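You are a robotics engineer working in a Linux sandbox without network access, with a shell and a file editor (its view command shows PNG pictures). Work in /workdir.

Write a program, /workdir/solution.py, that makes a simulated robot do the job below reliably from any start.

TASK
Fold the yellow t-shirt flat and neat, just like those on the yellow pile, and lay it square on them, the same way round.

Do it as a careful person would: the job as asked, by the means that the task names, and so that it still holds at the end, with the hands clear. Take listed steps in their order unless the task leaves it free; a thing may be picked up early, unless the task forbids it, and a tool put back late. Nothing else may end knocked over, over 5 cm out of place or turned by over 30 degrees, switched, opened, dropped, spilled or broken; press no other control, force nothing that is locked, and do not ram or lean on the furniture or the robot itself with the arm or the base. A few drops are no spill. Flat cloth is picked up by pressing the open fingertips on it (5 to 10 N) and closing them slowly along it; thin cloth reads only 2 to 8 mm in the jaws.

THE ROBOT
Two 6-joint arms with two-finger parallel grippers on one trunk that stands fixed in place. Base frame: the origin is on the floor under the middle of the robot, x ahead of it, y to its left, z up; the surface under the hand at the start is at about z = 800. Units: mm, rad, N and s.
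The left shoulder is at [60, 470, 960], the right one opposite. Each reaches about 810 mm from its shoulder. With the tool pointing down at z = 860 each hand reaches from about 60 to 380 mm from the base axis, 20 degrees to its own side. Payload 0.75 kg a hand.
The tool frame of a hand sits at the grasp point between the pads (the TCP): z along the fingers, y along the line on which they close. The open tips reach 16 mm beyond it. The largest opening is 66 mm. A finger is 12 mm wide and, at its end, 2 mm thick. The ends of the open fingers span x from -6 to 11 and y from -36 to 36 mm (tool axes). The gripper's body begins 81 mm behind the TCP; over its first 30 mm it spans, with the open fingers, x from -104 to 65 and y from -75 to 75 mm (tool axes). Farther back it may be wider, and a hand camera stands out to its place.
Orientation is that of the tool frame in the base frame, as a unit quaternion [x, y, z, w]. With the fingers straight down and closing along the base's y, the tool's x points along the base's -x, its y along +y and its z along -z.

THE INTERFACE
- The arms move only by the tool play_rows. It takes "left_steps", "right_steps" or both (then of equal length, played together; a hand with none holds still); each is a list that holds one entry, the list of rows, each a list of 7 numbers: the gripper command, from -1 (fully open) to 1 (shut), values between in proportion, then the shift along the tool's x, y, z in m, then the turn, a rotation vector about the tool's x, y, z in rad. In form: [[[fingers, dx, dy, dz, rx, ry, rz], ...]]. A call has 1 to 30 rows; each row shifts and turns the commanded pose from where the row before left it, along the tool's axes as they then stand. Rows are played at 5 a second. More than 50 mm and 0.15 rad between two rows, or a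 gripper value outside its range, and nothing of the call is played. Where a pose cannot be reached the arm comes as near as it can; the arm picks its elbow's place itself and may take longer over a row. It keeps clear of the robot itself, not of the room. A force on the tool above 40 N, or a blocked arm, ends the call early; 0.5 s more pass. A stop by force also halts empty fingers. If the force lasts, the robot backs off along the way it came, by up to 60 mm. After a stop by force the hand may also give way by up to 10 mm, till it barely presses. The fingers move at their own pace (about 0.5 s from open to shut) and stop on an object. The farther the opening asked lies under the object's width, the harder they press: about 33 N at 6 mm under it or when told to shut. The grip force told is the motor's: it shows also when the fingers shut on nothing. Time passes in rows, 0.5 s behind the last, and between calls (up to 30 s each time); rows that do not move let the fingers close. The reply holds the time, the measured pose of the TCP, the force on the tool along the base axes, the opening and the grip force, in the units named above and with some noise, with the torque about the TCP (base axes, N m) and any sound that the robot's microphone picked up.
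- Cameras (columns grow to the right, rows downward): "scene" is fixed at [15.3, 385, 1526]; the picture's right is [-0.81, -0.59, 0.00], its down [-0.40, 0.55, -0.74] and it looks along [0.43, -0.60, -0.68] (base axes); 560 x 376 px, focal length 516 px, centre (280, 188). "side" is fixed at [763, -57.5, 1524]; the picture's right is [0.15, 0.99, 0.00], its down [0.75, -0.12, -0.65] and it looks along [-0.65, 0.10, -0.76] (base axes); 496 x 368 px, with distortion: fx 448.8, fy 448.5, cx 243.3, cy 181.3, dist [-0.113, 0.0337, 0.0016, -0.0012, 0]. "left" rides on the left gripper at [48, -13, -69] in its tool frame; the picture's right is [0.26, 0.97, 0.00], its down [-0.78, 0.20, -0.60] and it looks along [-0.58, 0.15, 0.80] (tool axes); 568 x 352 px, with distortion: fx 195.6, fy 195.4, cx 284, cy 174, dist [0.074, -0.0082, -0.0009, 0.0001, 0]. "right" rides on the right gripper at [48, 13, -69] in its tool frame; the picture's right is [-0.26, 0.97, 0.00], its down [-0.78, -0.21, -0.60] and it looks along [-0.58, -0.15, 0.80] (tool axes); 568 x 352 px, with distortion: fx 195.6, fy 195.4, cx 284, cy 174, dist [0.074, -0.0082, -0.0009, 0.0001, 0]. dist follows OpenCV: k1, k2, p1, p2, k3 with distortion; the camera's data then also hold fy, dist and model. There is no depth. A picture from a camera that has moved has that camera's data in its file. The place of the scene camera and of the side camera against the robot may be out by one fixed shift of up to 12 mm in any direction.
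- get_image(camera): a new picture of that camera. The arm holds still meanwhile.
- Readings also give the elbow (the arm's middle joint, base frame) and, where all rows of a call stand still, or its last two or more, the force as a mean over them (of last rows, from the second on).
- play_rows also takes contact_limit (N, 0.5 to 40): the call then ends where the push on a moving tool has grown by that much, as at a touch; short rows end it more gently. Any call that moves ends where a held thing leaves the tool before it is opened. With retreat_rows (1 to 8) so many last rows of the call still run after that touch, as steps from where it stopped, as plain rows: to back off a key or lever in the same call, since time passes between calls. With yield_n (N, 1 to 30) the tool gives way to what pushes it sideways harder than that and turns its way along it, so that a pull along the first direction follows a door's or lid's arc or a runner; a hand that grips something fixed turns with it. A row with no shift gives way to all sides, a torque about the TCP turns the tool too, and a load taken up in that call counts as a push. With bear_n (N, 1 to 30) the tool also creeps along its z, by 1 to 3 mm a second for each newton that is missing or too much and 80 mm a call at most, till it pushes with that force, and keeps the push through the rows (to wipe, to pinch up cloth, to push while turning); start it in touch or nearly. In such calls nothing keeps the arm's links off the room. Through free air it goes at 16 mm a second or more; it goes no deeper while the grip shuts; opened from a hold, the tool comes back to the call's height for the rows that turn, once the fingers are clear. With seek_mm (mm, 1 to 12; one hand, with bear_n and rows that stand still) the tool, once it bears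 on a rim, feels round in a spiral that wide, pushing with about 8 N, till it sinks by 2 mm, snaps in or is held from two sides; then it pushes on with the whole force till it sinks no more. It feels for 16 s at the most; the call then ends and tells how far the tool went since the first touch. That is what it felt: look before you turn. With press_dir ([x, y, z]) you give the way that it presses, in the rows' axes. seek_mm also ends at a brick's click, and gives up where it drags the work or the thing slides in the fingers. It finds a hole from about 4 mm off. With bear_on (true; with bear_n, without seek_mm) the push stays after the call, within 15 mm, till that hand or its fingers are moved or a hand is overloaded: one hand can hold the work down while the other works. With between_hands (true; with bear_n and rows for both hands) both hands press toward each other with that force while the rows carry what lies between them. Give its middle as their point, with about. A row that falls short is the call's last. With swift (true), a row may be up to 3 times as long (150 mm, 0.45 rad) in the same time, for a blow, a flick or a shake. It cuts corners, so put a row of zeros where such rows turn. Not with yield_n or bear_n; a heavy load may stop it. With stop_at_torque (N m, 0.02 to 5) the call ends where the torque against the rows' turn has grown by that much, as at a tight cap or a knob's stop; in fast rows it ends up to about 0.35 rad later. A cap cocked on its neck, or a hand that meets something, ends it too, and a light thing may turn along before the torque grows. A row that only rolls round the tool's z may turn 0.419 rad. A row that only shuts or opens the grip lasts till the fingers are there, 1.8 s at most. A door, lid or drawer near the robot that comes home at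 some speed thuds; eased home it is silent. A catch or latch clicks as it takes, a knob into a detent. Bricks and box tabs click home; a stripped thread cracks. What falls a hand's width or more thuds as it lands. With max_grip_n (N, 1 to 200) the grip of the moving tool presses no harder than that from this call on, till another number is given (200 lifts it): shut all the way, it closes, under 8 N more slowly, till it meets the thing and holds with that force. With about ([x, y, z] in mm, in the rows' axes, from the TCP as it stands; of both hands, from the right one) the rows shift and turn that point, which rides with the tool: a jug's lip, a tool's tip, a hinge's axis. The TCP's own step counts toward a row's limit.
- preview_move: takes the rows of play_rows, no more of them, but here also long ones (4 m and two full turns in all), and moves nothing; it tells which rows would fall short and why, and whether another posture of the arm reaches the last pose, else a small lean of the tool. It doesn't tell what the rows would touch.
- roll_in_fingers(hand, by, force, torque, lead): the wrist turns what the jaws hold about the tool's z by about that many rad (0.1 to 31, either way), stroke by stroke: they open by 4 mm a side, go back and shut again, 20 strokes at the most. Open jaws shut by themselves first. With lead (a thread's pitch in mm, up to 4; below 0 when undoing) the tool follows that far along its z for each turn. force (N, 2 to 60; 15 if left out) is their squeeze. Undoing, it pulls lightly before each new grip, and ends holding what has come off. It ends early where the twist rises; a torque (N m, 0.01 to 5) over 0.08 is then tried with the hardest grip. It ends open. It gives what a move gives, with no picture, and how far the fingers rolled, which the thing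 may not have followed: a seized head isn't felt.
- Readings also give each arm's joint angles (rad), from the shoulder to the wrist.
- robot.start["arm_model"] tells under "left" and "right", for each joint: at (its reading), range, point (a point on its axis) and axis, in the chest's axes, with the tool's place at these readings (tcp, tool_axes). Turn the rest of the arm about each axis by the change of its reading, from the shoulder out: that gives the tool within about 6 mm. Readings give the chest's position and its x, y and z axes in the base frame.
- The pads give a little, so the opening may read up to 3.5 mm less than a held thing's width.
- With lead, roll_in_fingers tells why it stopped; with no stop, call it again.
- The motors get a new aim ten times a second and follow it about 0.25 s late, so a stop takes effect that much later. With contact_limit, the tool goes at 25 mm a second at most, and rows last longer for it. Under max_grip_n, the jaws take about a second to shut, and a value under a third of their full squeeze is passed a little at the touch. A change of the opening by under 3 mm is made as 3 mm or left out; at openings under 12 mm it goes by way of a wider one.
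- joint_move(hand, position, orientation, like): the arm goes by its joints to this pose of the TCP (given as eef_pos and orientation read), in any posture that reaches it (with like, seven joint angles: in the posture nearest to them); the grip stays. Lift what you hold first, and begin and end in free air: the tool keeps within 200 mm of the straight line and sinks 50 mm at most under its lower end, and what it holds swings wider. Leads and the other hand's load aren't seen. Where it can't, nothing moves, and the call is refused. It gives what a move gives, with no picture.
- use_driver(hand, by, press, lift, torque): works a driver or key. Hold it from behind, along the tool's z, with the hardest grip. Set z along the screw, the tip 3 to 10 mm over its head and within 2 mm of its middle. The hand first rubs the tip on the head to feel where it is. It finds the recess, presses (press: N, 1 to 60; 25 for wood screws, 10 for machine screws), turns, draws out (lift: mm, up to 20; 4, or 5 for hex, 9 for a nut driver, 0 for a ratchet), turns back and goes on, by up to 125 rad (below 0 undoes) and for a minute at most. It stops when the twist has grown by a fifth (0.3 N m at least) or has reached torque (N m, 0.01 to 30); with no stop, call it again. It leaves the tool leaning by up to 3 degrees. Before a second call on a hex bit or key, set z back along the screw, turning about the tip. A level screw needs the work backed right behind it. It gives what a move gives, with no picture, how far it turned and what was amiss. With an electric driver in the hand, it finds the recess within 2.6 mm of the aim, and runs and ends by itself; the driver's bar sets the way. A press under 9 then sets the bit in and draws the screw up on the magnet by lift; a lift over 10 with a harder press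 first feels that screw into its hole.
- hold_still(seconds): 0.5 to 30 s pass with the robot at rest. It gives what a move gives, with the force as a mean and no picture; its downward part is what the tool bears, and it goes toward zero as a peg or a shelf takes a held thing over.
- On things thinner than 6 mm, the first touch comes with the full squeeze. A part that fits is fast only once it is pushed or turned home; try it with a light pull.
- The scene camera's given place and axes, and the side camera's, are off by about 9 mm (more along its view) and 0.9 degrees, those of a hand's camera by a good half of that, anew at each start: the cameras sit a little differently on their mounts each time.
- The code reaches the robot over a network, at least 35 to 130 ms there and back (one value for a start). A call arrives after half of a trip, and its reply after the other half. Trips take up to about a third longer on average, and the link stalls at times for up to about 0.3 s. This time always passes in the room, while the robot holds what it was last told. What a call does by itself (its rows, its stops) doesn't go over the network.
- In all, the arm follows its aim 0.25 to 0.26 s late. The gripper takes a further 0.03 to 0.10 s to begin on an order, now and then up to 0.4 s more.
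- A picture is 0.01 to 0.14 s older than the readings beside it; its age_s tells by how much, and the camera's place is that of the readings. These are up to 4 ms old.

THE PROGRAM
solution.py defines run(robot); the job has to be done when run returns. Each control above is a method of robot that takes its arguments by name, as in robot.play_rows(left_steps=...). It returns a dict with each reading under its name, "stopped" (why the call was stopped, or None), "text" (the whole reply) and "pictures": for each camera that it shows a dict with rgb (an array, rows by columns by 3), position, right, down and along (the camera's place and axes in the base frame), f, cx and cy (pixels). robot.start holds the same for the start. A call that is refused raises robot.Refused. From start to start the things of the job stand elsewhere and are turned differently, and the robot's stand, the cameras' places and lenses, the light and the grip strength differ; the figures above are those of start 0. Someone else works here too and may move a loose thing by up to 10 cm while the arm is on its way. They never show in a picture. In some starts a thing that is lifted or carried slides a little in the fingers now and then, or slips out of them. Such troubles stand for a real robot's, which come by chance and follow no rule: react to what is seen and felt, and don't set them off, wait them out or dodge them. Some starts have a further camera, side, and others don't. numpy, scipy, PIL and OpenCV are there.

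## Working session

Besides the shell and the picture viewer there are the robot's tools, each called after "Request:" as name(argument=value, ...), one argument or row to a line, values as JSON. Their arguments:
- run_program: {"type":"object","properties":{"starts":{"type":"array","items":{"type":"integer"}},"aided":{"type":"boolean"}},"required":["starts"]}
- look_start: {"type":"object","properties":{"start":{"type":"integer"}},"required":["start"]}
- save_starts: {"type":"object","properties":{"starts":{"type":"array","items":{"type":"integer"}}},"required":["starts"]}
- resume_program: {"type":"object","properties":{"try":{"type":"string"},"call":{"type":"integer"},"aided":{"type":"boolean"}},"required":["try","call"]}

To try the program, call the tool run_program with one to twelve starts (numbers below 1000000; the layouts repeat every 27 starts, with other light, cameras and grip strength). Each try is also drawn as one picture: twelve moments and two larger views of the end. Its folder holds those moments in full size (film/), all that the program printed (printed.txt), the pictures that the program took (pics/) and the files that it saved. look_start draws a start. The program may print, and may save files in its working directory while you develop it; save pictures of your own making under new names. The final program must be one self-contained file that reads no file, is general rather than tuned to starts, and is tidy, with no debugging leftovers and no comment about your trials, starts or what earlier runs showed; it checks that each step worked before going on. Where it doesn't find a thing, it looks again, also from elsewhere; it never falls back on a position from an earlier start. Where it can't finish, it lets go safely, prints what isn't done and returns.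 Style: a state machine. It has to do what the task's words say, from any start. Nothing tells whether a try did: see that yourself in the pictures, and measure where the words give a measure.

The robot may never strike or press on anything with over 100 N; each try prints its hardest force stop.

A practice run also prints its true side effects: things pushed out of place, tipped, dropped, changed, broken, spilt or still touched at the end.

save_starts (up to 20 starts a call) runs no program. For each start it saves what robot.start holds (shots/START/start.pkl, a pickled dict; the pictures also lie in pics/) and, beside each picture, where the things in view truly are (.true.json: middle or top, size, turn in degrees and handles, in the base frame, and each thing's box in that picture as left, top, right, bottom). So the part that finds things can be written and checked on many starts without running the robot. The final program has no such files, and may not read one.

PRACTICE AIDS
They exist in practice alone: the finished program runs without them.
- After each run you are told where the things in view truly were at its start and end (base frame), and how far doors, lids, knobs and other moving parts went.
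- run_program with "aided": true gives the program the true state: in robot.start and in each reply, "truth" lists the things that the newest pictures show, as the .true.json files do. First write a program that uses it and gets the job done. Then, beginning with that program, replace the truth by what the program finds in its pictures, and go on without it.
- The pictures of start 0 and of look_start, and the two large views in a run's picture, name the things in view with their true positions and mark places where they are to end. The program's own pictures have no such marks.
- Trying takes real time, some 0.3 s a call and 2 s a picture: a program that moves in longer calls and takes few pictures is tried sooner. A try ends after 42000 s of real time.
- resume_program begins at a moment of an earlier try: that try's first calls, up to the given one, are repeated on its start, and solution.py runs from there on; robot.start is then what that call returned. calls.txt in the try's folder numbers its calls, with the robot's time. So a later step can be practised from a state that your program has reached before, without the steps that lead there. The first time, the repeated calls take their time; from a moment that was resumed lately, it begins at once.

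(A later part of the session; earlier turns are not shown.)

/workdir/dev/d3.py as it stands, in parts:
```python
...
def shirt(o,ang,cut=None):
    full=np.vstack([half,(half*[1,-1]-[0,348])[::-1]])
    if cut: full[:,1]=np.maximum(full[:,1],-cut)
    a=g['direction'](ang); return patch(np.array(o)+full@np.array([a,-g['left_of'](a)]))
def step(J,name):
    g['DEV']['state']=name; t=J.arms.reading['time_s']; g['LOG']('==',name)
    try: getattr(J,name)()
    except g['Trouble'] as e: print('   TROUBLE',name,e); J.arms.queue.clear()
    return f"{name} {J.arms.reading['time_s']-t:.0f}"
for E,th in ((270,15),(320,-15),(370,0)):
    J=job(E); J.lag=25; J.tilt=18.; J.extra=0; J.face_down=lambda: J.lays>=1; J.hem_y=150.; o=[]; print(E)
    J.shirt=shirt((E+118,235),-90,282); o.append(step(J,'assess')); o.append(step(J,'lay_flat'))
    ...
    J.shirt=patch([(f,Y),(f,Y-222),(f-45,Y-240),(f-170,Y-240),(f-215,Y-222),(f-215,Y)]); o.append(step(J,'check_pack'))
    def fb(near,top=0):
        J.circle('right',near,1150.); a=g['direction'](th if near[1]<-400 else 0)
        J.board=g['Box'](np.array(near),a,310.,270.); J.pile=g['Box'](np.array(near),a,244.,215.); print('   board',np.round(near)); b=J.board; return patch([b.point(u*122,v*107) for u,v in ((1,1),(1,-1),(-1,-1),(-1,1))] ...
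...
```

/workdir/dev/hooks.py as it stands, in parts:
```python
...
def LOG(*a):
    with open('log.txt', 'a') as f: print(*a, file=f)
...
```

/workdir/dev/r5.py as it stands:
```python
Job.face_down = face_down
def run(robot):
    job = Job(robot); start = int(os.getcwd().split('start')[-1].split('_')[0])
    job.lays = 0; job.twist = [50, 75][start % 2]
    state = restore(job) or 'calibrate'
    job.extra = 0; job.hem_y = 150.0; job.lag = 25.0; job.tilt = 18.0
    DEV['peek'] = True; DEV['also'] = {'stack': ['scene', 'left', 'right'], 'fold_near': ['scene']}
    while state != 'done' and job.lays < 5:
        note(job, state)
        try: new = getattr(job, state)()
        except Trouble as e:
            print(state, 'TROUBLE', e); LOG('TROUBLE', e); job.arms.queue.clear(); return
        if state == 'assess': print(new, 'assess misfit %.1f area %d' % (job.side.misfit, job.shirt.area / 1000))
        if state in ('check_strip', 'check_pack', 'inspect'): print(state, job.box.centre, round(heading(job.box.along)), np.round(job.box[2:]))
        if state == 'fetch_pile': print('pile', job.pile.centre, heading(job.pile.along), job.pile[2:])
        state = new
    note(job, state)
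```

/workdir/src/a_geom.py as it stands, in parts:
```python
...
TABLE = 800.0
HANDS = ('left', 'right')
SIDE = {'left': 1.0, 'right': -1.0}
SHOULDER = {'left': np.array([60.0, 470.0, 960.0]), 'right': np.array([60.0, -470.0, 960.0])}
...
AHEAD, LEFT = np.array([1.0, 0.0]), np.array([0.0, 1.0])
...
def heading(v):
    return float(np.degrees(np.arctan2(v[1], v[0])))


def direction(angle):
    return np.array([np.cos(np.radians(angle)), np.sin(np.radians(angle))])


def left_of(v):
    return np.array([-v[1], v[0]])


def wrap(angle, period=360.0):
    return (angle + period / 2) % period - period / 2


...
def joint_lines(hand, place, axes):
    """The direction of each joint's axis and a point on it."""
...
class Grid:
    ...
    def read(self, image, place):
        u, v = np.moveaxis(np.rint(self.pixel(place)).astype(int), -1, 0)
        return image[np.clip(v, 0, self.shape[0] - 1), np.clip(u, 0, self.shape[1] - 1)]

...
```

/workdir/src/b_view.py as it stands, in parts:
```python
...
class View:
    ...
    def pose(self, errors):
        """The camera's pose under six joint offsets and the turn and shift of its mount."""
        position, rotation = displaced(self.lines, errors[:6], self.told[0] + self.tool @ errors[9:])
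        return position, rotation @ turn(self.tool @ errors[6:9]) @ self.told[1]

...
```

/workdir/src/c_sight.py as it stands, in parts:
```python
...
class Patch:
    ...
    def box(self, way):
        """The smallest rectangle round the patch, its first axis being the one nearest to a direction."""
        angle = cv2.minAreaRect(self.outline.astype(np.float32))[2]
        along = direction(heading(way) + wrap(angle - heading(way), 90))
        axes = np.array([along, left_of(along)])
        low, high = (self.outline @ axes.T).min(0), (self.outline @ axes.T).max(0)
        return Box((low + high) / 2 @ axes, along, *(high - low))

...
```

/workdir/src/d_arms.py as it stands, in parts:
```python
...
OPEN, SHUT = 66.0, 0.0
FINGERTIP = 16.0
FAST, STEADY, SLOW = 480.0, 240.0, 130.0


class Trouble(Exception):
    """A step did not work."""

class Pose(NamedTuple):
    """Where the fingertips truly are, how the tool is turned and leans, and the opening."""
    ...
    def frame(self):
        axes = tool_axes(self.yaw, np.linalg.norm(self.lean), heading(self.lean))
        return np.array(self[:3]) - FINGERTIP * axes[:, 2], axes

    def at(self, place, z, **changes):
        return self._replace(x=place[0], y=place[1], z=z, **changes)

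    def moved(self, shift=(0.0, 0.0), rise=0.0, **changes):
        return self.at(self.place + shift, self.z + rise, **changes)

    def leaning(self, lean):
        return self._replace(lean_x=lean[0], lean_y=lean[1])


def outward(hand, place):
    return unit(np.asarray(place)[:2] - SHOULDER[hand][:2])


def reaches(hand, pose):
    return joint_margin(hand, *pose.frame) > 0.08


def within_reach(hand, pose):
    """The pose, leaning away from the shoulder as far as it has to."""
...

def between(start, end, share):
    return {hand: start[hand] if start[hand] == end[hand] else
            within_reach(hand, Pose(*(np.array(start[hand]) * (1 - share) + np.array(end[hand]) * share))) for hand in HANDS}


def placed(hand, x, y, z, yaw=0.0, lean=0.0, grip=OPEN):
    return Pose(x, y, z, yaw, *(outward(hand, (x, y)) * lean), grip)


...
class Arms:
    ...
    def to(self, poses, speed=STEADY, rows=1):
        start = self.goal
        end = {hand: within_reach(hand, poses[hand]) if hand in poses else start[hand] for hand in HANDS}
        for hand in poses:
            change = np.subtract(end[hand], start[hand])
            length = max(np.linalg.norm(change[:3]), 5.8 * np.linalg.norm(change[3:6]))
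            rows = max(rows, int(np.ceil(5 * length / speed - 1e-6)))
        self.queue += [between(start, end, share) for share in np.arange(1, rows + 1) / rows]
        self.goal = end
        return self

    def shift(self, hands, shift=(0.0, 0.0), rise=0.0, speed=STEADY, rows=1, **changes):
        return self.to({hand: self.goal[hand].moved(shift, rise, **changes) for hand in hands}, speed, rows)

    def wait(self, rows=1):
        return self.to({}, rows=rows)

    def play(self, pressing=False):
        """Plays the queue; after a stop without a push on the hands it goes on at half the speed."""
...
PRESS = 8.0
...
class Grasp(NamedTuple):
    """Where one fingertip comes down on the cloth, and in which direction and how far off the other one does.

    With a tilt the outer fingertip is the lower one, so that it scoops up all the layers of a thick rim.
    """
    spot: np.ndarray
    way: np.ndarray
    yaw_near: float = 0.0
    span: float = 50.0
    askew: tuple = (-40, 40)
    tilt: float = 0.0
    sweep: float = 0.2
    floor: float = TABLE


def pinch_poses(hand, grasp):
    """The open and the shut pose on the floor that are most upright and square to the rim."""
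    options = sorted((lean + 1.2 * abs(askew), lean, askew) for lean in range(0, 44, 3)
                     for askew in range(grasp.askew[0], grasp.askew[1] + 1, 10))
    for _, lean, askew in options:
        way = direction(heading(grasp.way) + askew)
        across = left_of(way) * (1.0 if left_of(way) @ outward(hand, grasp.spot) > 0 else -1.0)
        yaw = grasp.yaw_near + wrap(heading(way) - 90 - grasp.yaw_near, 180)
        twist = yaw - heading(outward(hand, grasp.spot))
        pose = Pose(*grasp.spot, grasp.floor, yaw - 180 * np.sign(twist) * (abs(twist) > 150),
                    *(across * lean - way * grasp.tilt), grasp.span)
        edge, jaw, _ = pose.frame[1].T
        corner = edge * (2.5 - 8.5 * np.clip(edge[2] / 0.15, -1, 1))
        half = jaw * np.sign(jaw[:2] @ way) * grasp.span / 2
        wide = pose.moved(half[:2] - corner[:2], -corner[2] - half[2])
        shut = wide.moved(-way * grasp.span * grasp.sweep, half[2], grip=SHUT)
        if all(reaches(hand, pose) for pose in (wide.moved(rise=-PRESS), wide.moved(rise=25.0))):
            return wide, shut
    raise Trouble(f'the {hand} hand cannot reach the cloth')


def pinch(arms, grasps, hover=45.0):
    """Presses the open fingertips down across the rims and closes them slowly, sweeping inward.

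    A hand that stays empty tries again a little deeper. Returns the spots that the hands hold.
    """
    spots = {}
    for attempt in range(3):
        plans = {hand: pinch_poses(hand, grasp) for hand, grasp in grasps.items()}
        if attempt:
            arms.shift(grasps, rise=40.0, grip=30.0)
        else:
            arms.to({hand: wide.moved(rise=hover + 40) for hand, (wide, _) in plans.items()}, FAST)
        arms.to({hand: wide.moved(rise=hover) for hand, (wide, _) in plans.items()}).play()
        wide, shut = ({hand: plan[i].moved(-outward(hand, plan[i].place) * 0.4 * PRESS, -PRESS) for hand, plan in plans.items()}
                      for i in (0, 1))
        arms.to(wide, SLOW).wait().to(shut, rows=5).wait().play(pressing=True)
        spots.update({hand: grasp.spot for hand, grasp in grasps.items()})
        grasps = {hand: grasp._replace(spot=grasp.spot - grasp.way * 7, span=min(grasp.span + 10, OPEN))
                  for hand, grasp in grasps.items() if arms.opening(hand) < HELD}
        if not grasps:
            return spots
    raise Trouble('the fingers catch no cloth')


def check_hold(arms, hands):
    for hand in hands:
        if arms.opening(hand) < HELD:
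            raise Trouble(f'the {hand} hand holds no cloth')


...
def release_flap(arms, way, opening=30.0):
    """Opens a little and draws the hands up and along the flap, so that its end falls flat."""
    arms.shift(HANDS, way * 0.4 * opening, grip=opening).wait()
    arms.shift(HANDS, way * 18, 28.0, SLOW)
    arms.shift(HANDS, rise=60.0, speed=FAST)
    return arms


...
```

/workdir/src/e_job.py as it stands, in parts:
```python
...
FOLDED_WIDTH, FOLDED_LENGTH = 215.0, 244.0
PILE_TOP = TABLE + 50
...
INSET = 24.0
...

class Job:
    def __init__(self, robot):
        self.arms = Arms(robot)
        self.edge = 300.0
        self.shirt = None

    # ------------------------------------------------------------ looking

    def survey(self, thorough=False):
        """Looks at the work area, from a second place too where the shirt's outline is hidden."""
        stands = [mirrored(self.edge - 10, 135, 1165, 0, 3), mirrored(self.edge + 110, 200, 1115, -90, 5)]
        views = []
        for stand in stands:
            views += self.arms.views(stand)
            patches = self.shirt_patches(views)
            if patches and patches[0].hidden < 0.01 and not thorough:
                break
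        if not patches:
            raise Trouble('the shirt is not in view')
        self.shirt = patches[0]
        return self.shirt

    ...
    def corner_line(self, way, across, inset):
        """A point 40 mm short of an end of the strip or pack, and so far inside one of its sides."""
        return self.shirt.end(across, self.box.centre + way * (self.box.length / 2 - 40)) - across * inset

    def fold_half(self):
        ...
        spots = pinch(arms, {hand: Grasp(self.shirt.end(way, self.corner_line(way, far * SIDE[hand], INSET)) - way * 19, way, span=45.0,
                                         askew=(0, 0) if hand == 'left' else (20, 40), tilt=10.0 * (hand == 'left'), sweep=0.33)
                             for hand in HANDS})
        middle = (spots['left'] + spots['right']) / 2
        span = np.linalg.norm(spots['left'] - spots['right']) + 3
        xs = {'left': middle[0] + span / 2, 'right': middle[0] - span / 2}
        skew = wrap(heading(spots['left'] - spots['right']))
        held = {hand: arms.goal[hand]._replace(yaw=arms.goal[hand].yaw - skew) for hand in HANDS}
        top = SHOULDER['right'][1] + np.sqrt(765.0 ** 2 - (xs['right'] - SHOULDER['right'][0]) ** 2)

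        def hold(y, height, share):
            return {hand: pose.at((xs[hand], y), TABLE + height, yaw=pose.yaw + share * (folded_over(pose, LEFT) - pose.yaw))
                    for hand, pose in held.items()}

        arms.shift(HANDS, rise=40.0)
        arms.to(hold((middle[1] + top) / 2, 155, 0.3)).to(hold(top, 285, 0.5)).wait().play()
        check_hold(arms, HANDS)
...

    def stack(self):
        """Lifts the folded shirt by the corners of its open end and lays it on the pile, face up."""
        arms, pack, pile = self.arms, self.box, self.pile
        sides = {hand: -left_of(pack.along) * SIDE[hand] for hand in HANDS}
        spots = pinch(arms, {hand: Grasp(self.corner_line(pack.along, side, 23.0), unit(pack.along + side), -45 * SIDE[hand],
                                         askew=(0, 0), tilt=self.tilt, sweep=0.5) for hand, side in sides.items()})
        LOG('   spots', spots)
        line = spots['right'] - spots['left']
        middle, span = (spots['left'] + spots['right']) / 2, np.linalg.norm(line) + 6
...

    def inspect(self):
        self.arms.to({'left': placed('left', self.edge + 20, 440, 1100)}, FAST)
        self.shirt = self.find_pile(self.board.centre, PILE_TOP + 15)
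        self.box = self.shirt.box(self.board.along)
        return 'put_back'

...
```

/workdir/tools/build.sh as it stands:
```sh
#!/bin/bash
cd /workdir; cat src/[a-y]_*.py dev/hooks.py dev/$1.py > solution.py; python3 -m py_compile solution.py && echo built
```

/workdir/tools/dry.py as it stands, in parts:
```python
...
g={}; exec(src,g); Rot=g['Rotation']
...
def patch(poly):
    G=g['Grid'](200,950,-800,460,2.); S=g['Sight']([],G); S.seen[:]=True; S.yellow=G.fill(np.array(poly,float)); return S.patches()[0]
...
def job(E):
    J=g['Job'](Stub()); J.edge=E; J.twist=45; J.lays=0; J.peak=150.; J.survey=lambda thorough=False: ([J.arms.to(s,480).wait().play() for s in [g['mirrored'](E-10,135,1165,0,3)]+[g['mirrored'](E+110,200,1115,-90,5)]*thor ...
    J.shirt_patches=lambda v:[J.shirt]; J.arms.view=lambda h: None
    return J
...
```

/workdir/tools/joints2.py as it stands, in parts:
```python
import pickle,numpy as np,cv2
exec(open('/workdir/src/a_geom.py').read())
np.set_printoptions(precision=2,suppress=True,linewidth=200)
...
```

View /workdir/runs/017_start9/film.png

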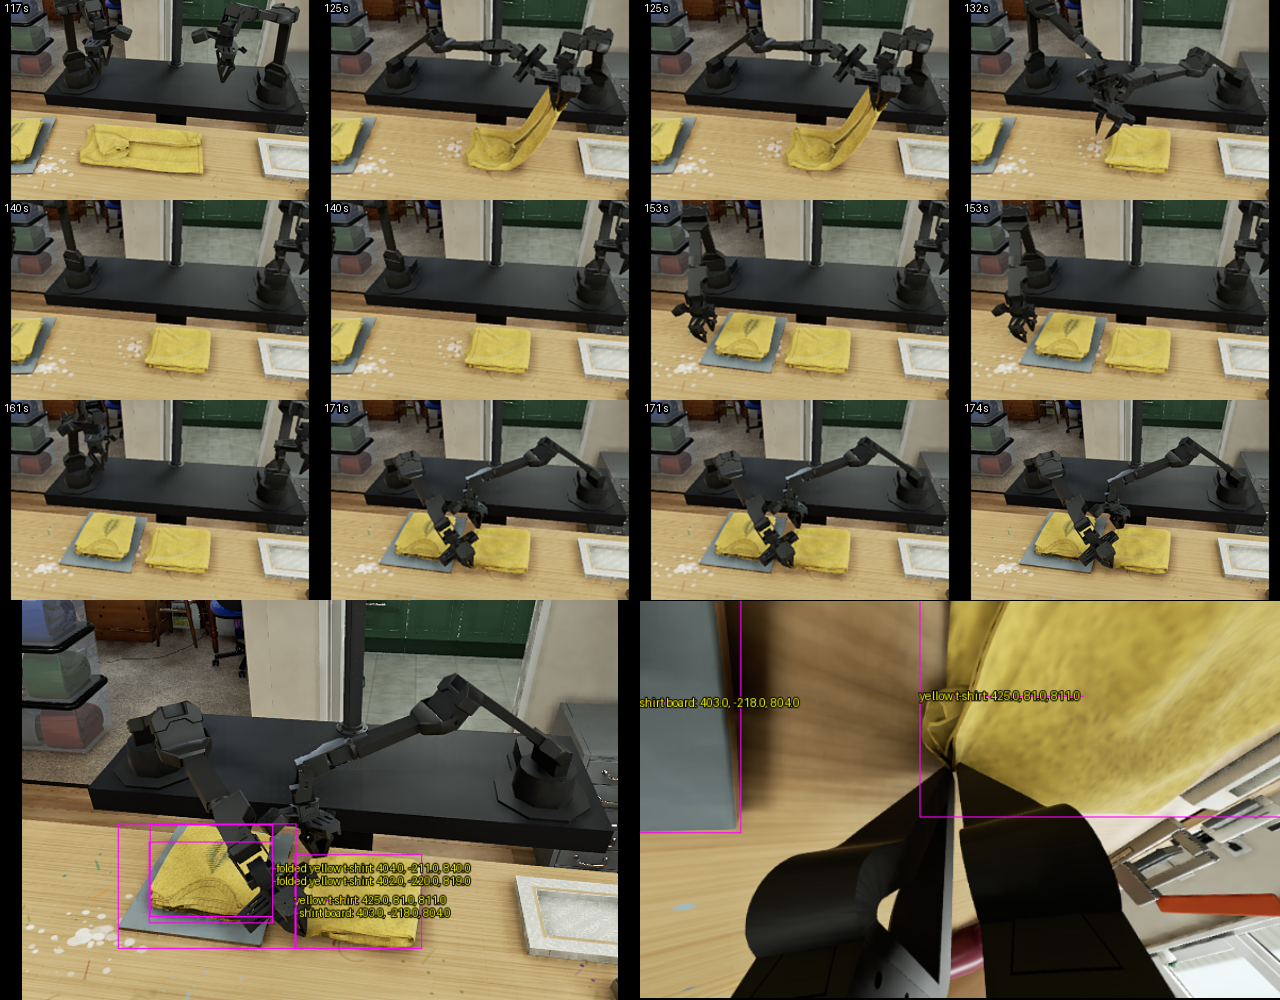

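```bash
cd /workdir; export OMP_NUM_THREADS=1
python3 - <<'E'
s=open('src/d_arms.py').read()
s=s.replace("    tilt: float = 0.0\n    sweep","    tilt: float = 0.0\n    lean: int = 0\n    sweep").replace("for lean in range(0, 44, 3)","for lean in range(grasp.lean, 44, 3)")
open('src/d_arms.py','w').write(s)
s=open('src/e_job.py').read()
old=s[s.index("    def stack(self):"):s.index("    def inspect(self):")]
new='''    def pinch_fold(self):
        """Takes the folded shirt by the corners of its closed end."""
        way = -self.box.along
        near = 'right' if way[1] > 0 else 'left'
        return pinch(self.arms, {hand: Grasp(self.shirt.end(way, self.corner_line(way, -left_of(way) * SIDE[hand], INSET)) - way * self.bite,
                                             way, span=48.0, askew=(0, 0) if hand != near else (20, 30) if near == 'right' else (-10, 0),
                                             lean=30 * (hand == near), sweep=0.4, floor=TABLE + 4) for hand in HANDS})

    def carry(self, centre, along, floor, flip):
        """Hangs the folded shirt by its closed end and lays it down at a place, the open end first."""
        arms, pack = self.arms, self.box
        spots = self.pinch_fold()
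        LOG('   spots', spots)
        middle, line = (spots['left'] + spots['right']) / 2, spots['left'] - spots['right']
        twist = wrap(heading(left_of(along) * flip) - heading(line))
        hang = pack.length - 12
        end = centre + along * pack.length / 2 + left_of(along) * flip * ((middle - pack.centre) @ left_of(pack.along))
        held = dict(arms.goal)
        near = min(HANDS, key=lambda hand: spots[hand][0])

        def hold(place, z, turned, trail=0.0):
            across = direction(heading(line) + twist * turned)
            return {hand: pose.at(place + across * SIDE[hand] * (np.linalg.norm(line) / 2 + 2), z, yaw=pose.yaw + twist * turned)
                    .leaning(along * trail - across * SIDE[hand] * 35 * (hand == near)) for hand, pose in held.items()}

        arms.shift(HANDS, rise=45.0)
        arms.to(hold(middle + pack.along * 25, TABLE + 160, 0.1)).to(hold(middle + pack.along * 25, floor + hang + 40, 0.3))
        arms.to(hold(end + along * 14, floor + hang + 25, 1.0), STEADY - 70).wait(3).play()
        check_hold(arms, HANDS)
        for back, height, trail in LAY:
            arms.to(hold(end - along * back * hang, floor + height * hang, 1.0, trail), SLOW + 20)
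        arms.wait().play()
        check_hold(arms, HANDS)
        release_flap(arms, -along).play()

    def turn_over(self):
        """Lays the folded shirt face up, with its closed end where both hands reach it."""
        x = self.edge + 130
        top = farthest_left(x - FOLDED_WIDTH / 2 + INSET)
        self.carry(np.array([x, top - 14 - self.box.length / 2]), LEFT, TABLE, -1)
        return 'check_face'

    def check_face(self):
        self.box = self.survey(thorough=True).box(LEFT)
        return 'stack'

    def stack(self):
        self.carry(self.pile.centre, self.pile.along, PILE_TOP, 1)
        return 'inspect'

'''
s=s.replace(old,new)
s=s.replace("top = SHOULDER['right'][1] + np.sqrt(765.0 ** 2 - (xs['right'] - SHOULDER['right'][0]) ** 2)","top = farthest_left(xs['right'])")
s=s.replace('''

class Job:''','''# Laying the folded shirt: how far the hands are behind its open end and how high, as shares of its length, and their lean.
LAY = ((-0.02, 0.98, 0), (0.26, 0.82, 8), (0.56, 0.56, 16), (0.83, 0.3, 22), (1.0, 0.11, 25))


def farthest_left(x):
    """How far to the left the right hand can hold cloth up."""
    return SHOULDER['right'][1] + np.sqrt(765.0 ** 2 - (x - SHOULDER['right'][0]) ** 2)


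class Job:''')
open('src/e_job.py','w').write(s)
s=open('dev/r5.py').read()
s=s.replace("job.tilt = 18.0","job.bite = 21.0\n    if state == 'stack' and job.box.along[1] < 0: state = 'turn_over'")
s=s.replace("{'stack': ['scene', 'left', 'right'],","{'stack': ['scene'], 'turn_over': ['scene'],").replace("'check_pack', 'inspect'","'check_pack', 'check_face', 'inspect'")
open('dev/r5.py','w').write(s)
s=open('dev/d3.py').read()
s=s.replace("J.tilt=18.","J.bite=21.")
s=s.replace("    def fb(near","    o.append(step(J,'turn_over')); Y=g['farthest_left'](E+46)-14; f=E+238\n    J.shirt=patch([(f,Y-244),(f,Y-20),(f-45,Y),(f-170,Y),(f-215,Y-20),(f-215,Y-244)]); o.append(step(J,'check_face'))\n    def fb(near")
open('dev/d3.py','w').write(s)
E
tools/build.sh r5; python3 tools/dry.py dev/d3.py; grep -A18 -E "== (turn_over|stack)" /tmp/dry/log.txt | grep -v "^  #" | cut -c1-60 | head -64
```

```text
built
270
   TROUBLE turn_over the right hand cannot reach the cloth
   board [ 500. -560.]
   board [ 400. -173.]
   !! close 20 row 5 of 7 stack
   !! close 24 row 8 of 10 stack
   !! close 26 row 0 of 25 stack
   !! jump right [ 292. -262.  903.] [ 0.1 -0.1  0.2 -0.6 -0.2 -5.6] stack
   !! jump right [ 256. -249. 1002.] [-0.1  0.  -0.2  0.3  0.1  5.7] inspect
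   board [ 400. -173.]
   board [ 500. -560.]
['assess 1', 'lay_flat 15', 'assess 2', 'fold_near 11', 'check_strip 4', 'fold_half 13', 'check_pack 4', 'turn_over 0', 'check_face 4', 'fetch_pile 23', 'stack 16', 'inspect 9', 'put_back 14'] 115.4
320
   TROUBLE turn_over the right hand cannot reach the cloth
   board [ 500. -560.]
   board [ 430. -191.]
   !! close 1 row 5 of 7 stack
   !! close -3 row 8 of 10 stack
   !! close -2 row 0 of 26 stack
   board [ 430. -191.]
   board [ 500. -560.]
['assess 1', 'lay_flat 15', 'assess 2', 'fold_near 11', 'check_strip 4', 'fold_half 13', 'check_pack 4', 'turn_over 0', 'check_face 4', 'fetch_pile 24', 'stack 16', 'inspect 8', 'put_back 14'] 116.8
370
   TROUBLE lay_flat the right hand cannot reach [ 818. -148.  945.]
   !! margin right [ 585. -198. 1204.] -1.0 assess
   TROUBLE turn_over the right hand cannot reach the cloth
   board [ 500. -560.]
   board [ 480. -217.]
   !! close -28 row 5 of 7 stack
   !! close -37 row 8 of 10 stack
   TROUBLE stack the left hand cannot reach [ 616. -131. 1107.]
   board [ 480. -217.]
   board [ 500. -560.]
['assess 1', 'lay_flat 8', 'assess 2', 'fold_near 11', 'check_strip 4', 'fold_half 13', 'check_pack 4', 'turn_over 0', 'check_face 4', 'fetch_pile 22', 'stack 5', 'inspect 8', 'put_back 13'] 94.4
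== turn_over
== check_face
      l [260, 135, 1165, 0, 2, -3] err=[ 0.4 -2.  -0.3] F=[ 
      r [260, -135, 1165, 0, 2, 3] err=[ 0.4  2.  -0.3] F=[0
      l [380, 200, 1115, -90, 4, -3] err=[ 1.8 -0.6 -3.7] F=
      r [380, -200, 1115, 90, 4, 3] err=[ 1.8  0.6 -3.7] F=[
== fetch_pile
      l [290, 440, 1100, 0, 0, 0] err=[-2.   0.7  0.5] F=[ 0
      r [390, -560, 1150, 0, 0, 0] err=[ 1.9 -1.1 -0.3] F=[0
      r [510, -635, 1150, 90, 9, -3] err=[ 1.  -1.3 -0.1] F=
      r [510, -525, 1150, -80, 4, 0] err=[ 1.5  0.6 -0.2] F=
      r [409, -323, 806, -90, 0, 0] err=[3.  0.5 7.9] F=[0. 
--
== stack
      l [326, -11, 854, 0, 30, 0] err=[-1.4 -0.3 -3.3] F=[ 0
      r [494, -11, 852, 0, 18, 0] err=[-0.   1.6 -1.3] F=[0.
      l [324, 11, 802, 0, 30, 0] err=[-1.8  0.2 -3.4] F=[ 0.
      r [492, 6, 799, 0, 19, 1] err=[-0.7  0.9 -2.4] F=[0. 7
   spots {'left': array([316.,  13.]), 'right': array([484.,
      l [536, -87, 1107, -90, 23, -62] err=[1.5 0.6 1.7] F=[
      r [536, -259, 1107, -90, 11, 5] err=[ 1.6 -0.3  0.3] F
      l [290, -87, 876, -90, 25, -35] err=[-2.2  0.2 -3.7] F
      r [290, -259, 876, -90, 34, 8] err=[ 0.4  2.2 -0.7] F=
      l [260, -87, 964, -90, 25, -35] err=[-0.8 -1.7 21.3] F
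      r [260, -259, 964, -90, 43, 18] err=[-1.1 -0.9 -1.4] F
== inspect
--
== turn_over
== check_face
      l [310, 135, 1165, 0, 2, -2] err=[ 0.4 -1.8 -0.3] F=[ 
      r [310, -135, 1165, 0, 2, 2] err=[ 0.4  1.8 -0.3] F=[0
      l [430, 200, 1115, -90, 4, -3] err=[ 2.5 -0.8 -1.6] F=
      r [430, -200, 1115, 90, 4, 3] err=[ 2.5  0.8 -1.6] F=[
== fetch_pile
      l [340, 440, 1100, 0, 0, 0] err=[-2.3  0.7  2.4] F=[ 0
      r [390, -560, 1150, 0, 0, 0] err=[ 1.9 -1.1 -0.3] F=[0
      r [510, -635, 1150, 90, 9, -3] err=[ 1.  -1.3 -0.1] F=
      r [510, -525, 1150, -80, 4, 0] err=[ 1.5  0.6 -0.2] F=
      r [491, -429, 803, 86, 0, 0] err=[ 3.9  1.1 11.4] F=[0
--
== stack
      l [376, -29, 854, 0, 30, 0] err=[-1.3 -0.6 -3. ] F=[ 0
      r [544, -29, 853, 0, 24, 0] err=[1.2 3.  2. ] F=[0. 7.
      l [374, -7, 802, 0, 30, 0] err=[-1.7 -0.2 -3.2] F=[ 0.
      r [542, -12, 800, 0, 27, 3] err=[-0.9  1.  -2.5] F=[0.
   spots {'left': array([366.,  -5.]), 'right': array([534.,
      l [566, -105, 1107, -90, 32, -71] err=[1.4 0.8 2. ] F=
      r [566, -277, 1107, -90, 15, 6] err=[ 1.5 -0.4  0.4] F
      l [320, -105, 876, -90, 25, -35] err=[-1.7 -0.9  3. ] 
      r [320, -277, 876, -90, 25, 0] err=[-1.2  0.7 -0.3] F=
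      l [290, -105, 964, -90, 25, -35] err=[-0.8 -1.5 23.8] 
      r [290, -277, 964, -90, 25, 0] err=[0.8 2.2 5.3] F=[0.
== inspect
--
== turn_over
== check_face
      l [360, 135, 1165, 0, 5, -5] err=[-4.2  3.5 14.5] F=[ 
      r [360, -135, 1165, 0, 5, 5] err=[-4.2 -3.5 14.5] F=[0
      l [480, 200, 1115, -90, 6, -4] err=[ 1.7 -0.   0.1] F=
      r [480, -200, 1115, 90, 6, 4] err=[1.7 0.  0.1] F=[0. 
== fetch_pile
      l [390, 440, 1100, 0, 0, 0] err=[-2.1  0.8  4.7] F=[ 0
      r [390, -560, 1150, 0, 0, 0] err=[-0.7 -0.4  4.5] F=[0
      r [510, -635, 1150, 90, 9, -3] err=[ 1.  -1.3 -0.1] F=
```

```bash
cd /workdir; export OMP_NUM_THREADS=1; python3 - <<'E'
s=open('src/e_job.py').read()
old=s[s.index("        near = 'right' if way[1] > 0 else 'left'"):s.index("    def carry(self")]
new='''        askew = self.askew[int(way[1] > 0)]
        return pinch(self.arms, {hand: Grasp(self.shirt.end(way, self.corner_line(way, -left_of(way) * SIDE[hand], INSET)) - way * self.bite,
                                             way, span=48.0, askew=askew[hand][:2], lean=askew[hand][2], sweep=0.4, floor=TABLE + 4) for hand in HANDS})

'''
s=s.replace(old,new)
s=s.replace("across * SIDE[hand] * 35 * (hand == near))","across * SIDE[hand] * self.inward * (hand == near))")
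open('src/e_job.py','w').write(s)
E
cat > dev/d4.py <<'E'
exec(open('/workdir/dev/d3.py').read().split("for E,th")[0])
def pack(x,y0,y1): 
    s=np.sign(y1-y0); return patch([(x+108,y0),(x+108,y1-20*s),(x+62,y1),(x-62,y1),(x-108,y1-20*s),(x-108,y0)])
for A in ({'left':(-40,-40,0),'right':(40,40,0)},{'left':(-30,-30,21),'right':(30,40,0)},{'left':(0,0,30),'right':(30,40,0)},{'left':(-20,-20,30),'right':(30,40,0)}):
  for inward in (20,35):
    print(A,inward)
    for E in (270,320):
        J=job(E); J.bite=21.; J.inward=inward; J.askew=[A,{'left':(0,0,0),'right':(30,50,0)}]
        J.arms.to(g['mirrored'](E+110,200,1115,-90,5),480).play()
        x=max(E+235,540)-108; Y=g['farthest_left'](x-84)-50-20
        J.shirt=pack(x,Y,Y-244); J.box=J.shirt.box(-g['LEFT']); step(J,'turn_over')
        Y=g['farthest_left'](E+46)-14; J.shirt=pack(E+130,Y-244,Y); step(J,'check_face')
        J.pile=g['Box'](np.array([E+100,Y-244-60-135]),g['direction'](8),244.,215.); step(J,'stack')
E
tools/build.sh r5; python3 tools/dry.py dev/d4.py
```

```text
built
{'left': (-40, -40, 0), 'right': (40, 40, 0)} 20
   !! close -1 row 9 of 16 turn_over
   !! close 1 row 3 of 5 turn_over
   !! close 6 row 0 of 5 check_face
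   !! close -16 row 2 of 5 stack
   !! close 23 row 8 of 10 stack
   !! close 23 row 0 of 24 stack
   !! close 32 row 3 of 16 turn_over
   !! close -19 row 16 of 17 turn_over
   !! close -19 row 0 of 5 turn_over
   !! close 5 row 0 of 5 check_face
   !! close -18 row 2 of 5 stack
   !! close -1 row 8 of 10 stack
   !! close -3 row 0 of 25 stack
{'left': (-40, -40, 0), 'right': (40, 40, 0)} 35
   !! close 25 row 10 of 17 turn_over
   !! close 30 row 0 of 5 check_face
   !! close -16 row 2 of 5 stack
   !! close 23 row 8 of 10 stack
   !! close 23 row 0 of 26 stack
   !! close 16 row 15 of 17 turn_over
   !! close 13 row 3 of 5 turn_over
   !! close 26 row 0 of 5 check_face
   !! close -18 row 2 of 5 stack
   !! close -1 row 8 of 10 stack
   !! close -3 row 0 of 27 stack
{'left': (-30, -30, 21), 'right': (30, 40, 0)} 20
   !! close -1 row 9 of 16 turn_over
   !! close 1 row 3 of 5 turn_over
   !! close 6 row 0 of 5 check_face
   !! close 12 row 2 of 5 stack
   !! close 31 row 9 of 10 stack
   !! close 30 row 0 of 24 stack
   !! close 32 row 3 of 16 turn_over
   !! close -19 row 16 of 17 turn_over
   !! close -19 row 0 of 5 turn_over
   !! close 5 row 0 of 5 check_face
   !! close 9 row 2 of 5 stack
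   !! close 13 row 8 of 10 stack
   !! close 13 row 0 of 25 stack
{'left': (-30, -30, 21), 'right': (30, 40, 0)} 35
   !! close 25 row 10 of 17 turn_over
   !! close 30 row 0 of 5 check_face
   !! close 12 row 2 of 5 stack
   !! close 31 row 8 of 10 stack
   !! close 30 row 0 of 24 stack
   !! close 16 row 15 of 17 turn_over
   !! close 13 row 3 of 5 turn_over
   !! close 26 row 0 of 5 check_face
   !! close 9 row 2 of 5 stack
   !! close 13 row 8 of 10 stack
   !! close 13 row 0 of 25 stack
{'left': (0, 0, 30), 'right': (30, 40, 0)} 20
   !! close -1 row 9 of 16 turn_over
   !! close 1 row 3 of 5 turn_over
   !! close 6 row 0 of 5 check_face
   !! close 20 row 3 of 7 stack
   !! close 22 row 3 of 24 stack
   !! close 32 row 3 of 16 turn_over
   !! close -19 row 16 of 17 turn_over
   !! close -19 row 0 of 5 turn_over
   !! close 5 row 0 of 5 check_face
   !! close 18 row 4 of 7 stack
   !! close 30 row 8 of 10 stack
   !! close 18 row 3 of 25 stack
{'left': (0, 0, 30), 'right': (30, 40, 0)} 35
   !! close 25 row 10 of 17 turn_over
   !! close 30 row 0 of 5 check_face
   !! close 20 row 3 of 7 stack
   !! close 16 row 15 of 17 turn_over
   !! close 13 row 3 of 5 turn_over
   !! close 26 row 0 of 5 check_face
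   !! close 18 row 4 of 7 stack
   !! close 30 row 8 of 10 stack
   !! close 31 row 0 of 25 stack
{'left': (-20, -20, 30), 'right': (30, 40, 0)} 20
   !! close -1 row 9 of 16 turn_over
   !! close 1 row 3 of 5 turn_over
   !! close 6 row 0 of 5 check_face
   !! close 28 row 3 of 6 stack
   !! close 28 row 4 of 24 stack
   !! close 32 row 3 of 16 turn_over
   !! close -19 row 16 of 17 turn_over
   !! close -19 row 0 of 5 turn_over
   !! close 5 row 0 of 5 check_face
   !! close 24 row 3 of 6 stack
   !! close 30 row 8 of 10 stack
   !! close 19 row 7 of 25 stack
{'left': (-20, -20, 30), 'right': (30, 40, 0)} 35
   !! close 25 row 10 of 17 turn_over
   !! close 30 row 0 of 5 check_face
   !! close 28 row 3 of 6 stack
   !! close 16 row 15 of 17 turn_over
   !! close 13 row 3 of 5 turn_over
   !! close 26 row 0 of 5 check_face
   !! close 24 row 3 of 6 stack
   !! close 30 row 8 of 10 stack
   !! close 31 row 0 of 25 stack
```

```bash
cd /workdir; export OMP_NUM_THREADS=1; python3 - <<'E'
s=open('src/d_arms.py').read()
old=s[s.index("def between(start, end, share):"):s.index("def placed(")]
new='''def bulk(hand, pose):
    """Balls (x, y, z, radius) that fill a hand and its forearm."""
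    place, axes = pose.frame
    elbow, wrist = joint_lines(hand, place, axes)[1][2:4]
    middles = np.vstack([place + HAND_BALLS[:, :3] @ axes.T, np.linspace(wrist, elbow, 6)[1:5]])
    return np.column_stack([middles, np.append(HAND_BALLS[:, 3], [32.0] * 4)])


def gap_between(first, second):
    first, second = first[..., :, None, :], second[..., None, :, :]
    return (np.linalg.norm((first - second)[..., :3], axis=-1) - (first + second)[..., 3]).min((-1, -2))


def feasible(poses, moving):
    """The poses, with the moving hands leaning so that they reach them and keep clear of each other."""
    poses = {hand: within_reach(hand, poses[hand]) if hand in moving else poses[hand] for hand in HANDS}
    balls = {hand: bulk(hand, poses[hand]) for hand in HANDS}
    gap = gap_between(*balls.values())
    while gap < CLEARANCE:
        best = (gap + 0.5,)
        for hand in moving:
            inward = heading(poses[OTHER[hand]].place - poses[hand].place)
            for angle in (-50, 0, 50):
                pose = poses[hand].leaning(poses[hand].lean + 4 * direction(inward + angle))
                trial = bulk(hand, pose)
                if reaches(hand, pose) and (trial[:4, 2] - trial[:4, 3]).min() > TABLE + 5:
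                    best = max(best, (gap_between(trial, balls[OTHER[hand]]), hand, pose, trial), key=lambda option: option[0])
        if len(best) == 1:
            break
        gap, hand, poses[hand], balls[hand] = best
    return poses


def between(start, end, share):
    moving = [hand for hand in HANDS if start[hand] != end[hand]]
    return feasible({**start, **{hand: Pose(*(np.array(start[hand]) * (1 - share) + np.array(end[hand]) * share))
                                 for hand in moving}}, moving)


'''
s=s.replace(old,new)
s=s.replace("end = {hand: within_reach(hand, poses[hand]) if hand in poses else start[hand] for hand in HANDS}","end = feasible({**start, **poses}, poses)")
s=s.replace("FAST, STEADY, SLOW = 480.0, 240.0, 130.0\n","""FAST, STEADY, SLOW = 480.0, 240.0, 130.0
HAND_BALLS = np.array([(0, 50, -96, 33), (0, -50, -96, 33), (-85, 0, -110, 32), (48, 0, -69, 25),
                       (0, 0, -150, 40), (0, 0, -200, 45), (0, 0, -30, 30)], float)
CLEARANCE = 36.0
""")
old=s[s.index("def pinch_poses(hand, grasp):"):s.index("def pinch(arms")]
new='''def pinch_options(hand, grasp):
    """Open and shut poses on the floor, each with a cost that grows as it leans or is askew to the rim."""
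    options = []
    for askew in range(grasp.askew[0], grasp.askew[1] + 1, 10):
        way = direction(heading(grasp.way) + askew)
        across = left_of(way) * (1.0 if left_of(way) @ outward(hand, grasp.spot) > 0 else -1.0)
        yaw = grasp.yaw_near + wrap(heading(way) - 90 - grasp.yaw_near, 180)
        twist = yaw - heading(outward(hand, grasp.spot))
        for lean in range(0, 43, 6):
            pose = Pose(*grasp.spot, grasp.floor, yaw - 180 * np.sign(twist) * (abs(twist) > 150),
                        *(across * lean - way * grasp.tilt), grasp.span)
            edge, jaw, _ = pose.frame[1].T
            corner = edge * (2.5 - 8.5 * np.clip(edge[2] / 0.15, -1, 1))
            half = jaw * np.sign(jaw[:2] @ way) * grasp.span / 2
            wide = pose.moved(half[:2] - corner[:2], -corner[2] - half[2])
            shut = wide.moved(-way * grasp.span * grasp.sweep, half[2], grip=SHUT)
            if all(reaches(hand, pose) for pose in (wide.moved(rise=-PRESS), wide.moved(rise=25.0))):
                options.append((lean + 1.2 * abs(askew), wide, shut))
    if not options:
        raise Trouble(f'the {hand} hand cannot reach the cloth')
    return options


def pinch_poses(arms, grasps):
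    """The cheapest open and shut poses in which the hands keep clear of each other."""
    options = [pinch_options(hand, grasps[hand]) if hand in grasps else [(0, arms.goal[hand], None)] for hand in HANDS]
    left, right = (np.array([bulk(hand, wide) for _, wide, _ in own]) for hand, own in zip(HANDS, options))
    cost = np.add.outer(*([option[0] for option in own] for own in options))
    cost = cost + 10 * np.maximum(CLEARANCE + 4 - gap_between(left[:, None], right[None]), 0)
    best = np.unravel_index(np.argmin(cost), cost.shape)
    return {hand: own[index][1:] for hand, own, index in zip(HANDS, options, best) if hand in grasps}


'''
s=s.replace(old,new).replace("    lean: int = 0\n","")
s=s.replace("plans = {hand: pinch_poses(hand, grasp) for hand, grasp in grasps.items()}","plans = pinch_poses(arms, grasps)")
open('src/d_arms.py','w').write(s)
s=open('src/a_geom.py').read()
s=s.replace("SIDE = {'left'","OTHER = {'left': 'right', 'right': 'left'}\nSIDE = {'left'")
open('src/a_geom.py','w').write(s)
s=open('src/e_job.py').read()
s=s.replace("        askew = self.askew[int(way[1] > 0)]\n","").replace("askew=askew[hand][:2], lean=askew[hand][2],","askew=(-40, 0) if hand == 'left' else (0, 50),")
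s=s.replace(" - across * SIDE[hand] * self.inward * (hand == near))",")").replace("        near = min(HANDS, key=lambda hand: spots[hand][0])\n","")
open('src/e_job.py','w').write(s)
s=open('dev/d4.py').read()
s=s[:s.index("for A in")]+"if 1:\n  if 1:\n"+s[s.index("    for E in"):].replace("; J.inward=inward; J.askew=[A,{'left':(0,0,0),'right':(30,50,0)}]","; print(E)")
open('dev/d4.py','w').write(s)
E
tools/build.sh r5; time python3 tools/dry.py dev/d4.py;  grep -A18 -E "== (turn_over|stack)" /tmp/dry/log.txt | grep -v "^  #" | cut -c1-44 | head -64
```

```text
built
270
   !! close 27 row 12 of 16 turn_over
320
   !! close 31 row 3 of 15 turn_over
== turn_over
      l [518, 171, 849, 0, 0, 0] err=[ 0.5  
      r [339, 171, 855, 40, 28, 23] err=[-1.
      l [516, 154, 796, 0, 0, 0] err=[ 0.3  
      r [350, 153, 802, 40, 28, 23] err=[-1.
   spots {'left': array([516., 147.]), 'righ
      l [486, 251, 1057, 0, 0, 0] err=[-3.2 
      r [314, 251, 1057, 40, 21, 60] err=[-0
      l [486, 5, 826, 0, 11, -3] err=[ 1.1 -
      r [314, 5, 826, 40, 16, 25] err=[ 1.1 
      l [486, -25, 914, 0, 15, -14] err=[ 1.
      r [314, -25, 914, 40, 16, 25] err=[ 2.
== check_face
--
== stack
      l [324, -11, 856, 0, 42, 0] err=[-1.6 
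      r [494, -11, 852, 0, 18, 0] err=[-0.  
      l [323, 11, 803, 0, 42, 0] err=[-1.9  
      r [492, 6, 799, 0, 19, 1] err=[-0.7  0
   spots {'left': array([316.,  13.]), 'righ
      l [493, -98, 1107, -82, 34, -45] err=[
      r [517, -268, 1107, -82, 5, 2] err=[ 1
      l [249, -132, 876, -82, 29, -14] err=[
      r [273, -303, 876, -82, 25, 3] err=[-1
      l [219, -136, 964, -82, 29, -14] err=[
      r [243, -307, 964, -82, 25, 3] err=[0.
      l [430, 200, 1115, -90, 4, -3] err=[ 1
--
== turn_over
      l [532, 165, 849, 0, 0, 0] err=[ 0.6  
      r [353, 165, 855, 40, 28, 23] err=[-1.
      l [530, 148, 796, 0, 0, 0] err=[ 0.4  
      r [364, 148, 802, 40, 28, 23] err=[-1.
   spots {'left': array([530., 141.]), 'righ
      l [536, 231, 1057, 0, 5, -3] err=[1.5 
      r [364, 231, 1057, 40, 25, 59] err=[-0
      l [536, -15, 826, 0, 17, -19] err=[-0.
      r [364, -15, 826, 40, 11, 28] err=[ 3.
      l [536, -45, 914, 0, 22, -25] err=[ 0.
      r [364, -45, 914, 40, 15, 28] err=[ 2.
== check_face
--
== stack
      l [374, -29, 856, 0, 42, 0] err=[-1.6 
      r [548, -27, 853, 10, 21, 7] err=[ 1.1
      l [372, -7, 803, 0, 42, 0] err=[-1.9 -
      r [542, -10, 800, 10, 23, 9] err=[-1. 
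   spots {'left': array([366.,  -5.]), 'righ
      l [543, -118, 1107, -82, 44, -54] err=
      r [567, -288, 1107, -72, 15, 5] err=[ 
      l [299, -152, 876, -82, 31, -13] err=[
      r [323, -322, 876, -72, 25, 3] err=[-0
      l [269, -156, 964, -82, 32, -17] err=[
      r [293, -327, 964, -72, 25, 3] err=[1.
real	0m2.222s
user	0m1.995s
sys	0m0.112s
```

Request:
resume_program(
  try="runs/016_start9",
  call=122,
  aided=true,
)

```text
start 9: the program ran to its end; ended at 229 s after 44 calls; force stops 0; side effects: none; picture: runs/018_start9/film.png
truly, at the start (base frame, mm): yellow t-shirt middle [521.0, -68.0, 832.0], its own corners (two of the hem, then the upper outer ends) [[493.0, -14.0, 801.0], [546.0, -58.0, 801.0], [525.0, -174.0, 804.0], [489.0, -100.0, 801.0]], the middle of its top edge [490.0, -87.0, 859.0], 18% lying open
truly, at the end (base frame, mm): yellow t-shirt middle [462.0, -574.0, 853.0], its own corners (two of the hem, then the upper outer ends) [[512.0, -433.0, 802.0], [503.0, -687.0, 831.0], [549.0, -648.0, 852.0], [538.0, -512.0, 851.0]], the middle of its top edge [600.0, -547.0, 839.0], 40% lying open; folded yellow t-shirt middle [473.0, -581.0, 840.0], turned -82.0 degrees; unstapled canvas middle [420.0, 500.0, 810.0], turned 90.0 degrees; folded yellow t-shirt middle [476.0, -584.0, 819.0], turned -84.0 degrees; shirt board middle [473.0, -588.0, 804.0], turned -83.0 degrees; staple gun lever middle [625.0, 527.0, 937.0], turned to -0.0 degrees (shut 0.0, open 22.0)
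truly, parts that move: staple gun lever turns from 0 (shut) to 22 (open) degrees: -0 at the start, -0 to -0 on the way, -0 at the end; hair dryer switch turns from -12 (shut) to 12 (open) degrees: -12 at the start, -12 to -12 on the way, -12 at the end
restored /workdir/runs/017_start9/s122_stack.pk 0.5
check_face [392.6 107.7] 85 [279. 310.]
inspect [ 401.4 -211.2] 1 [264. 276.]
```

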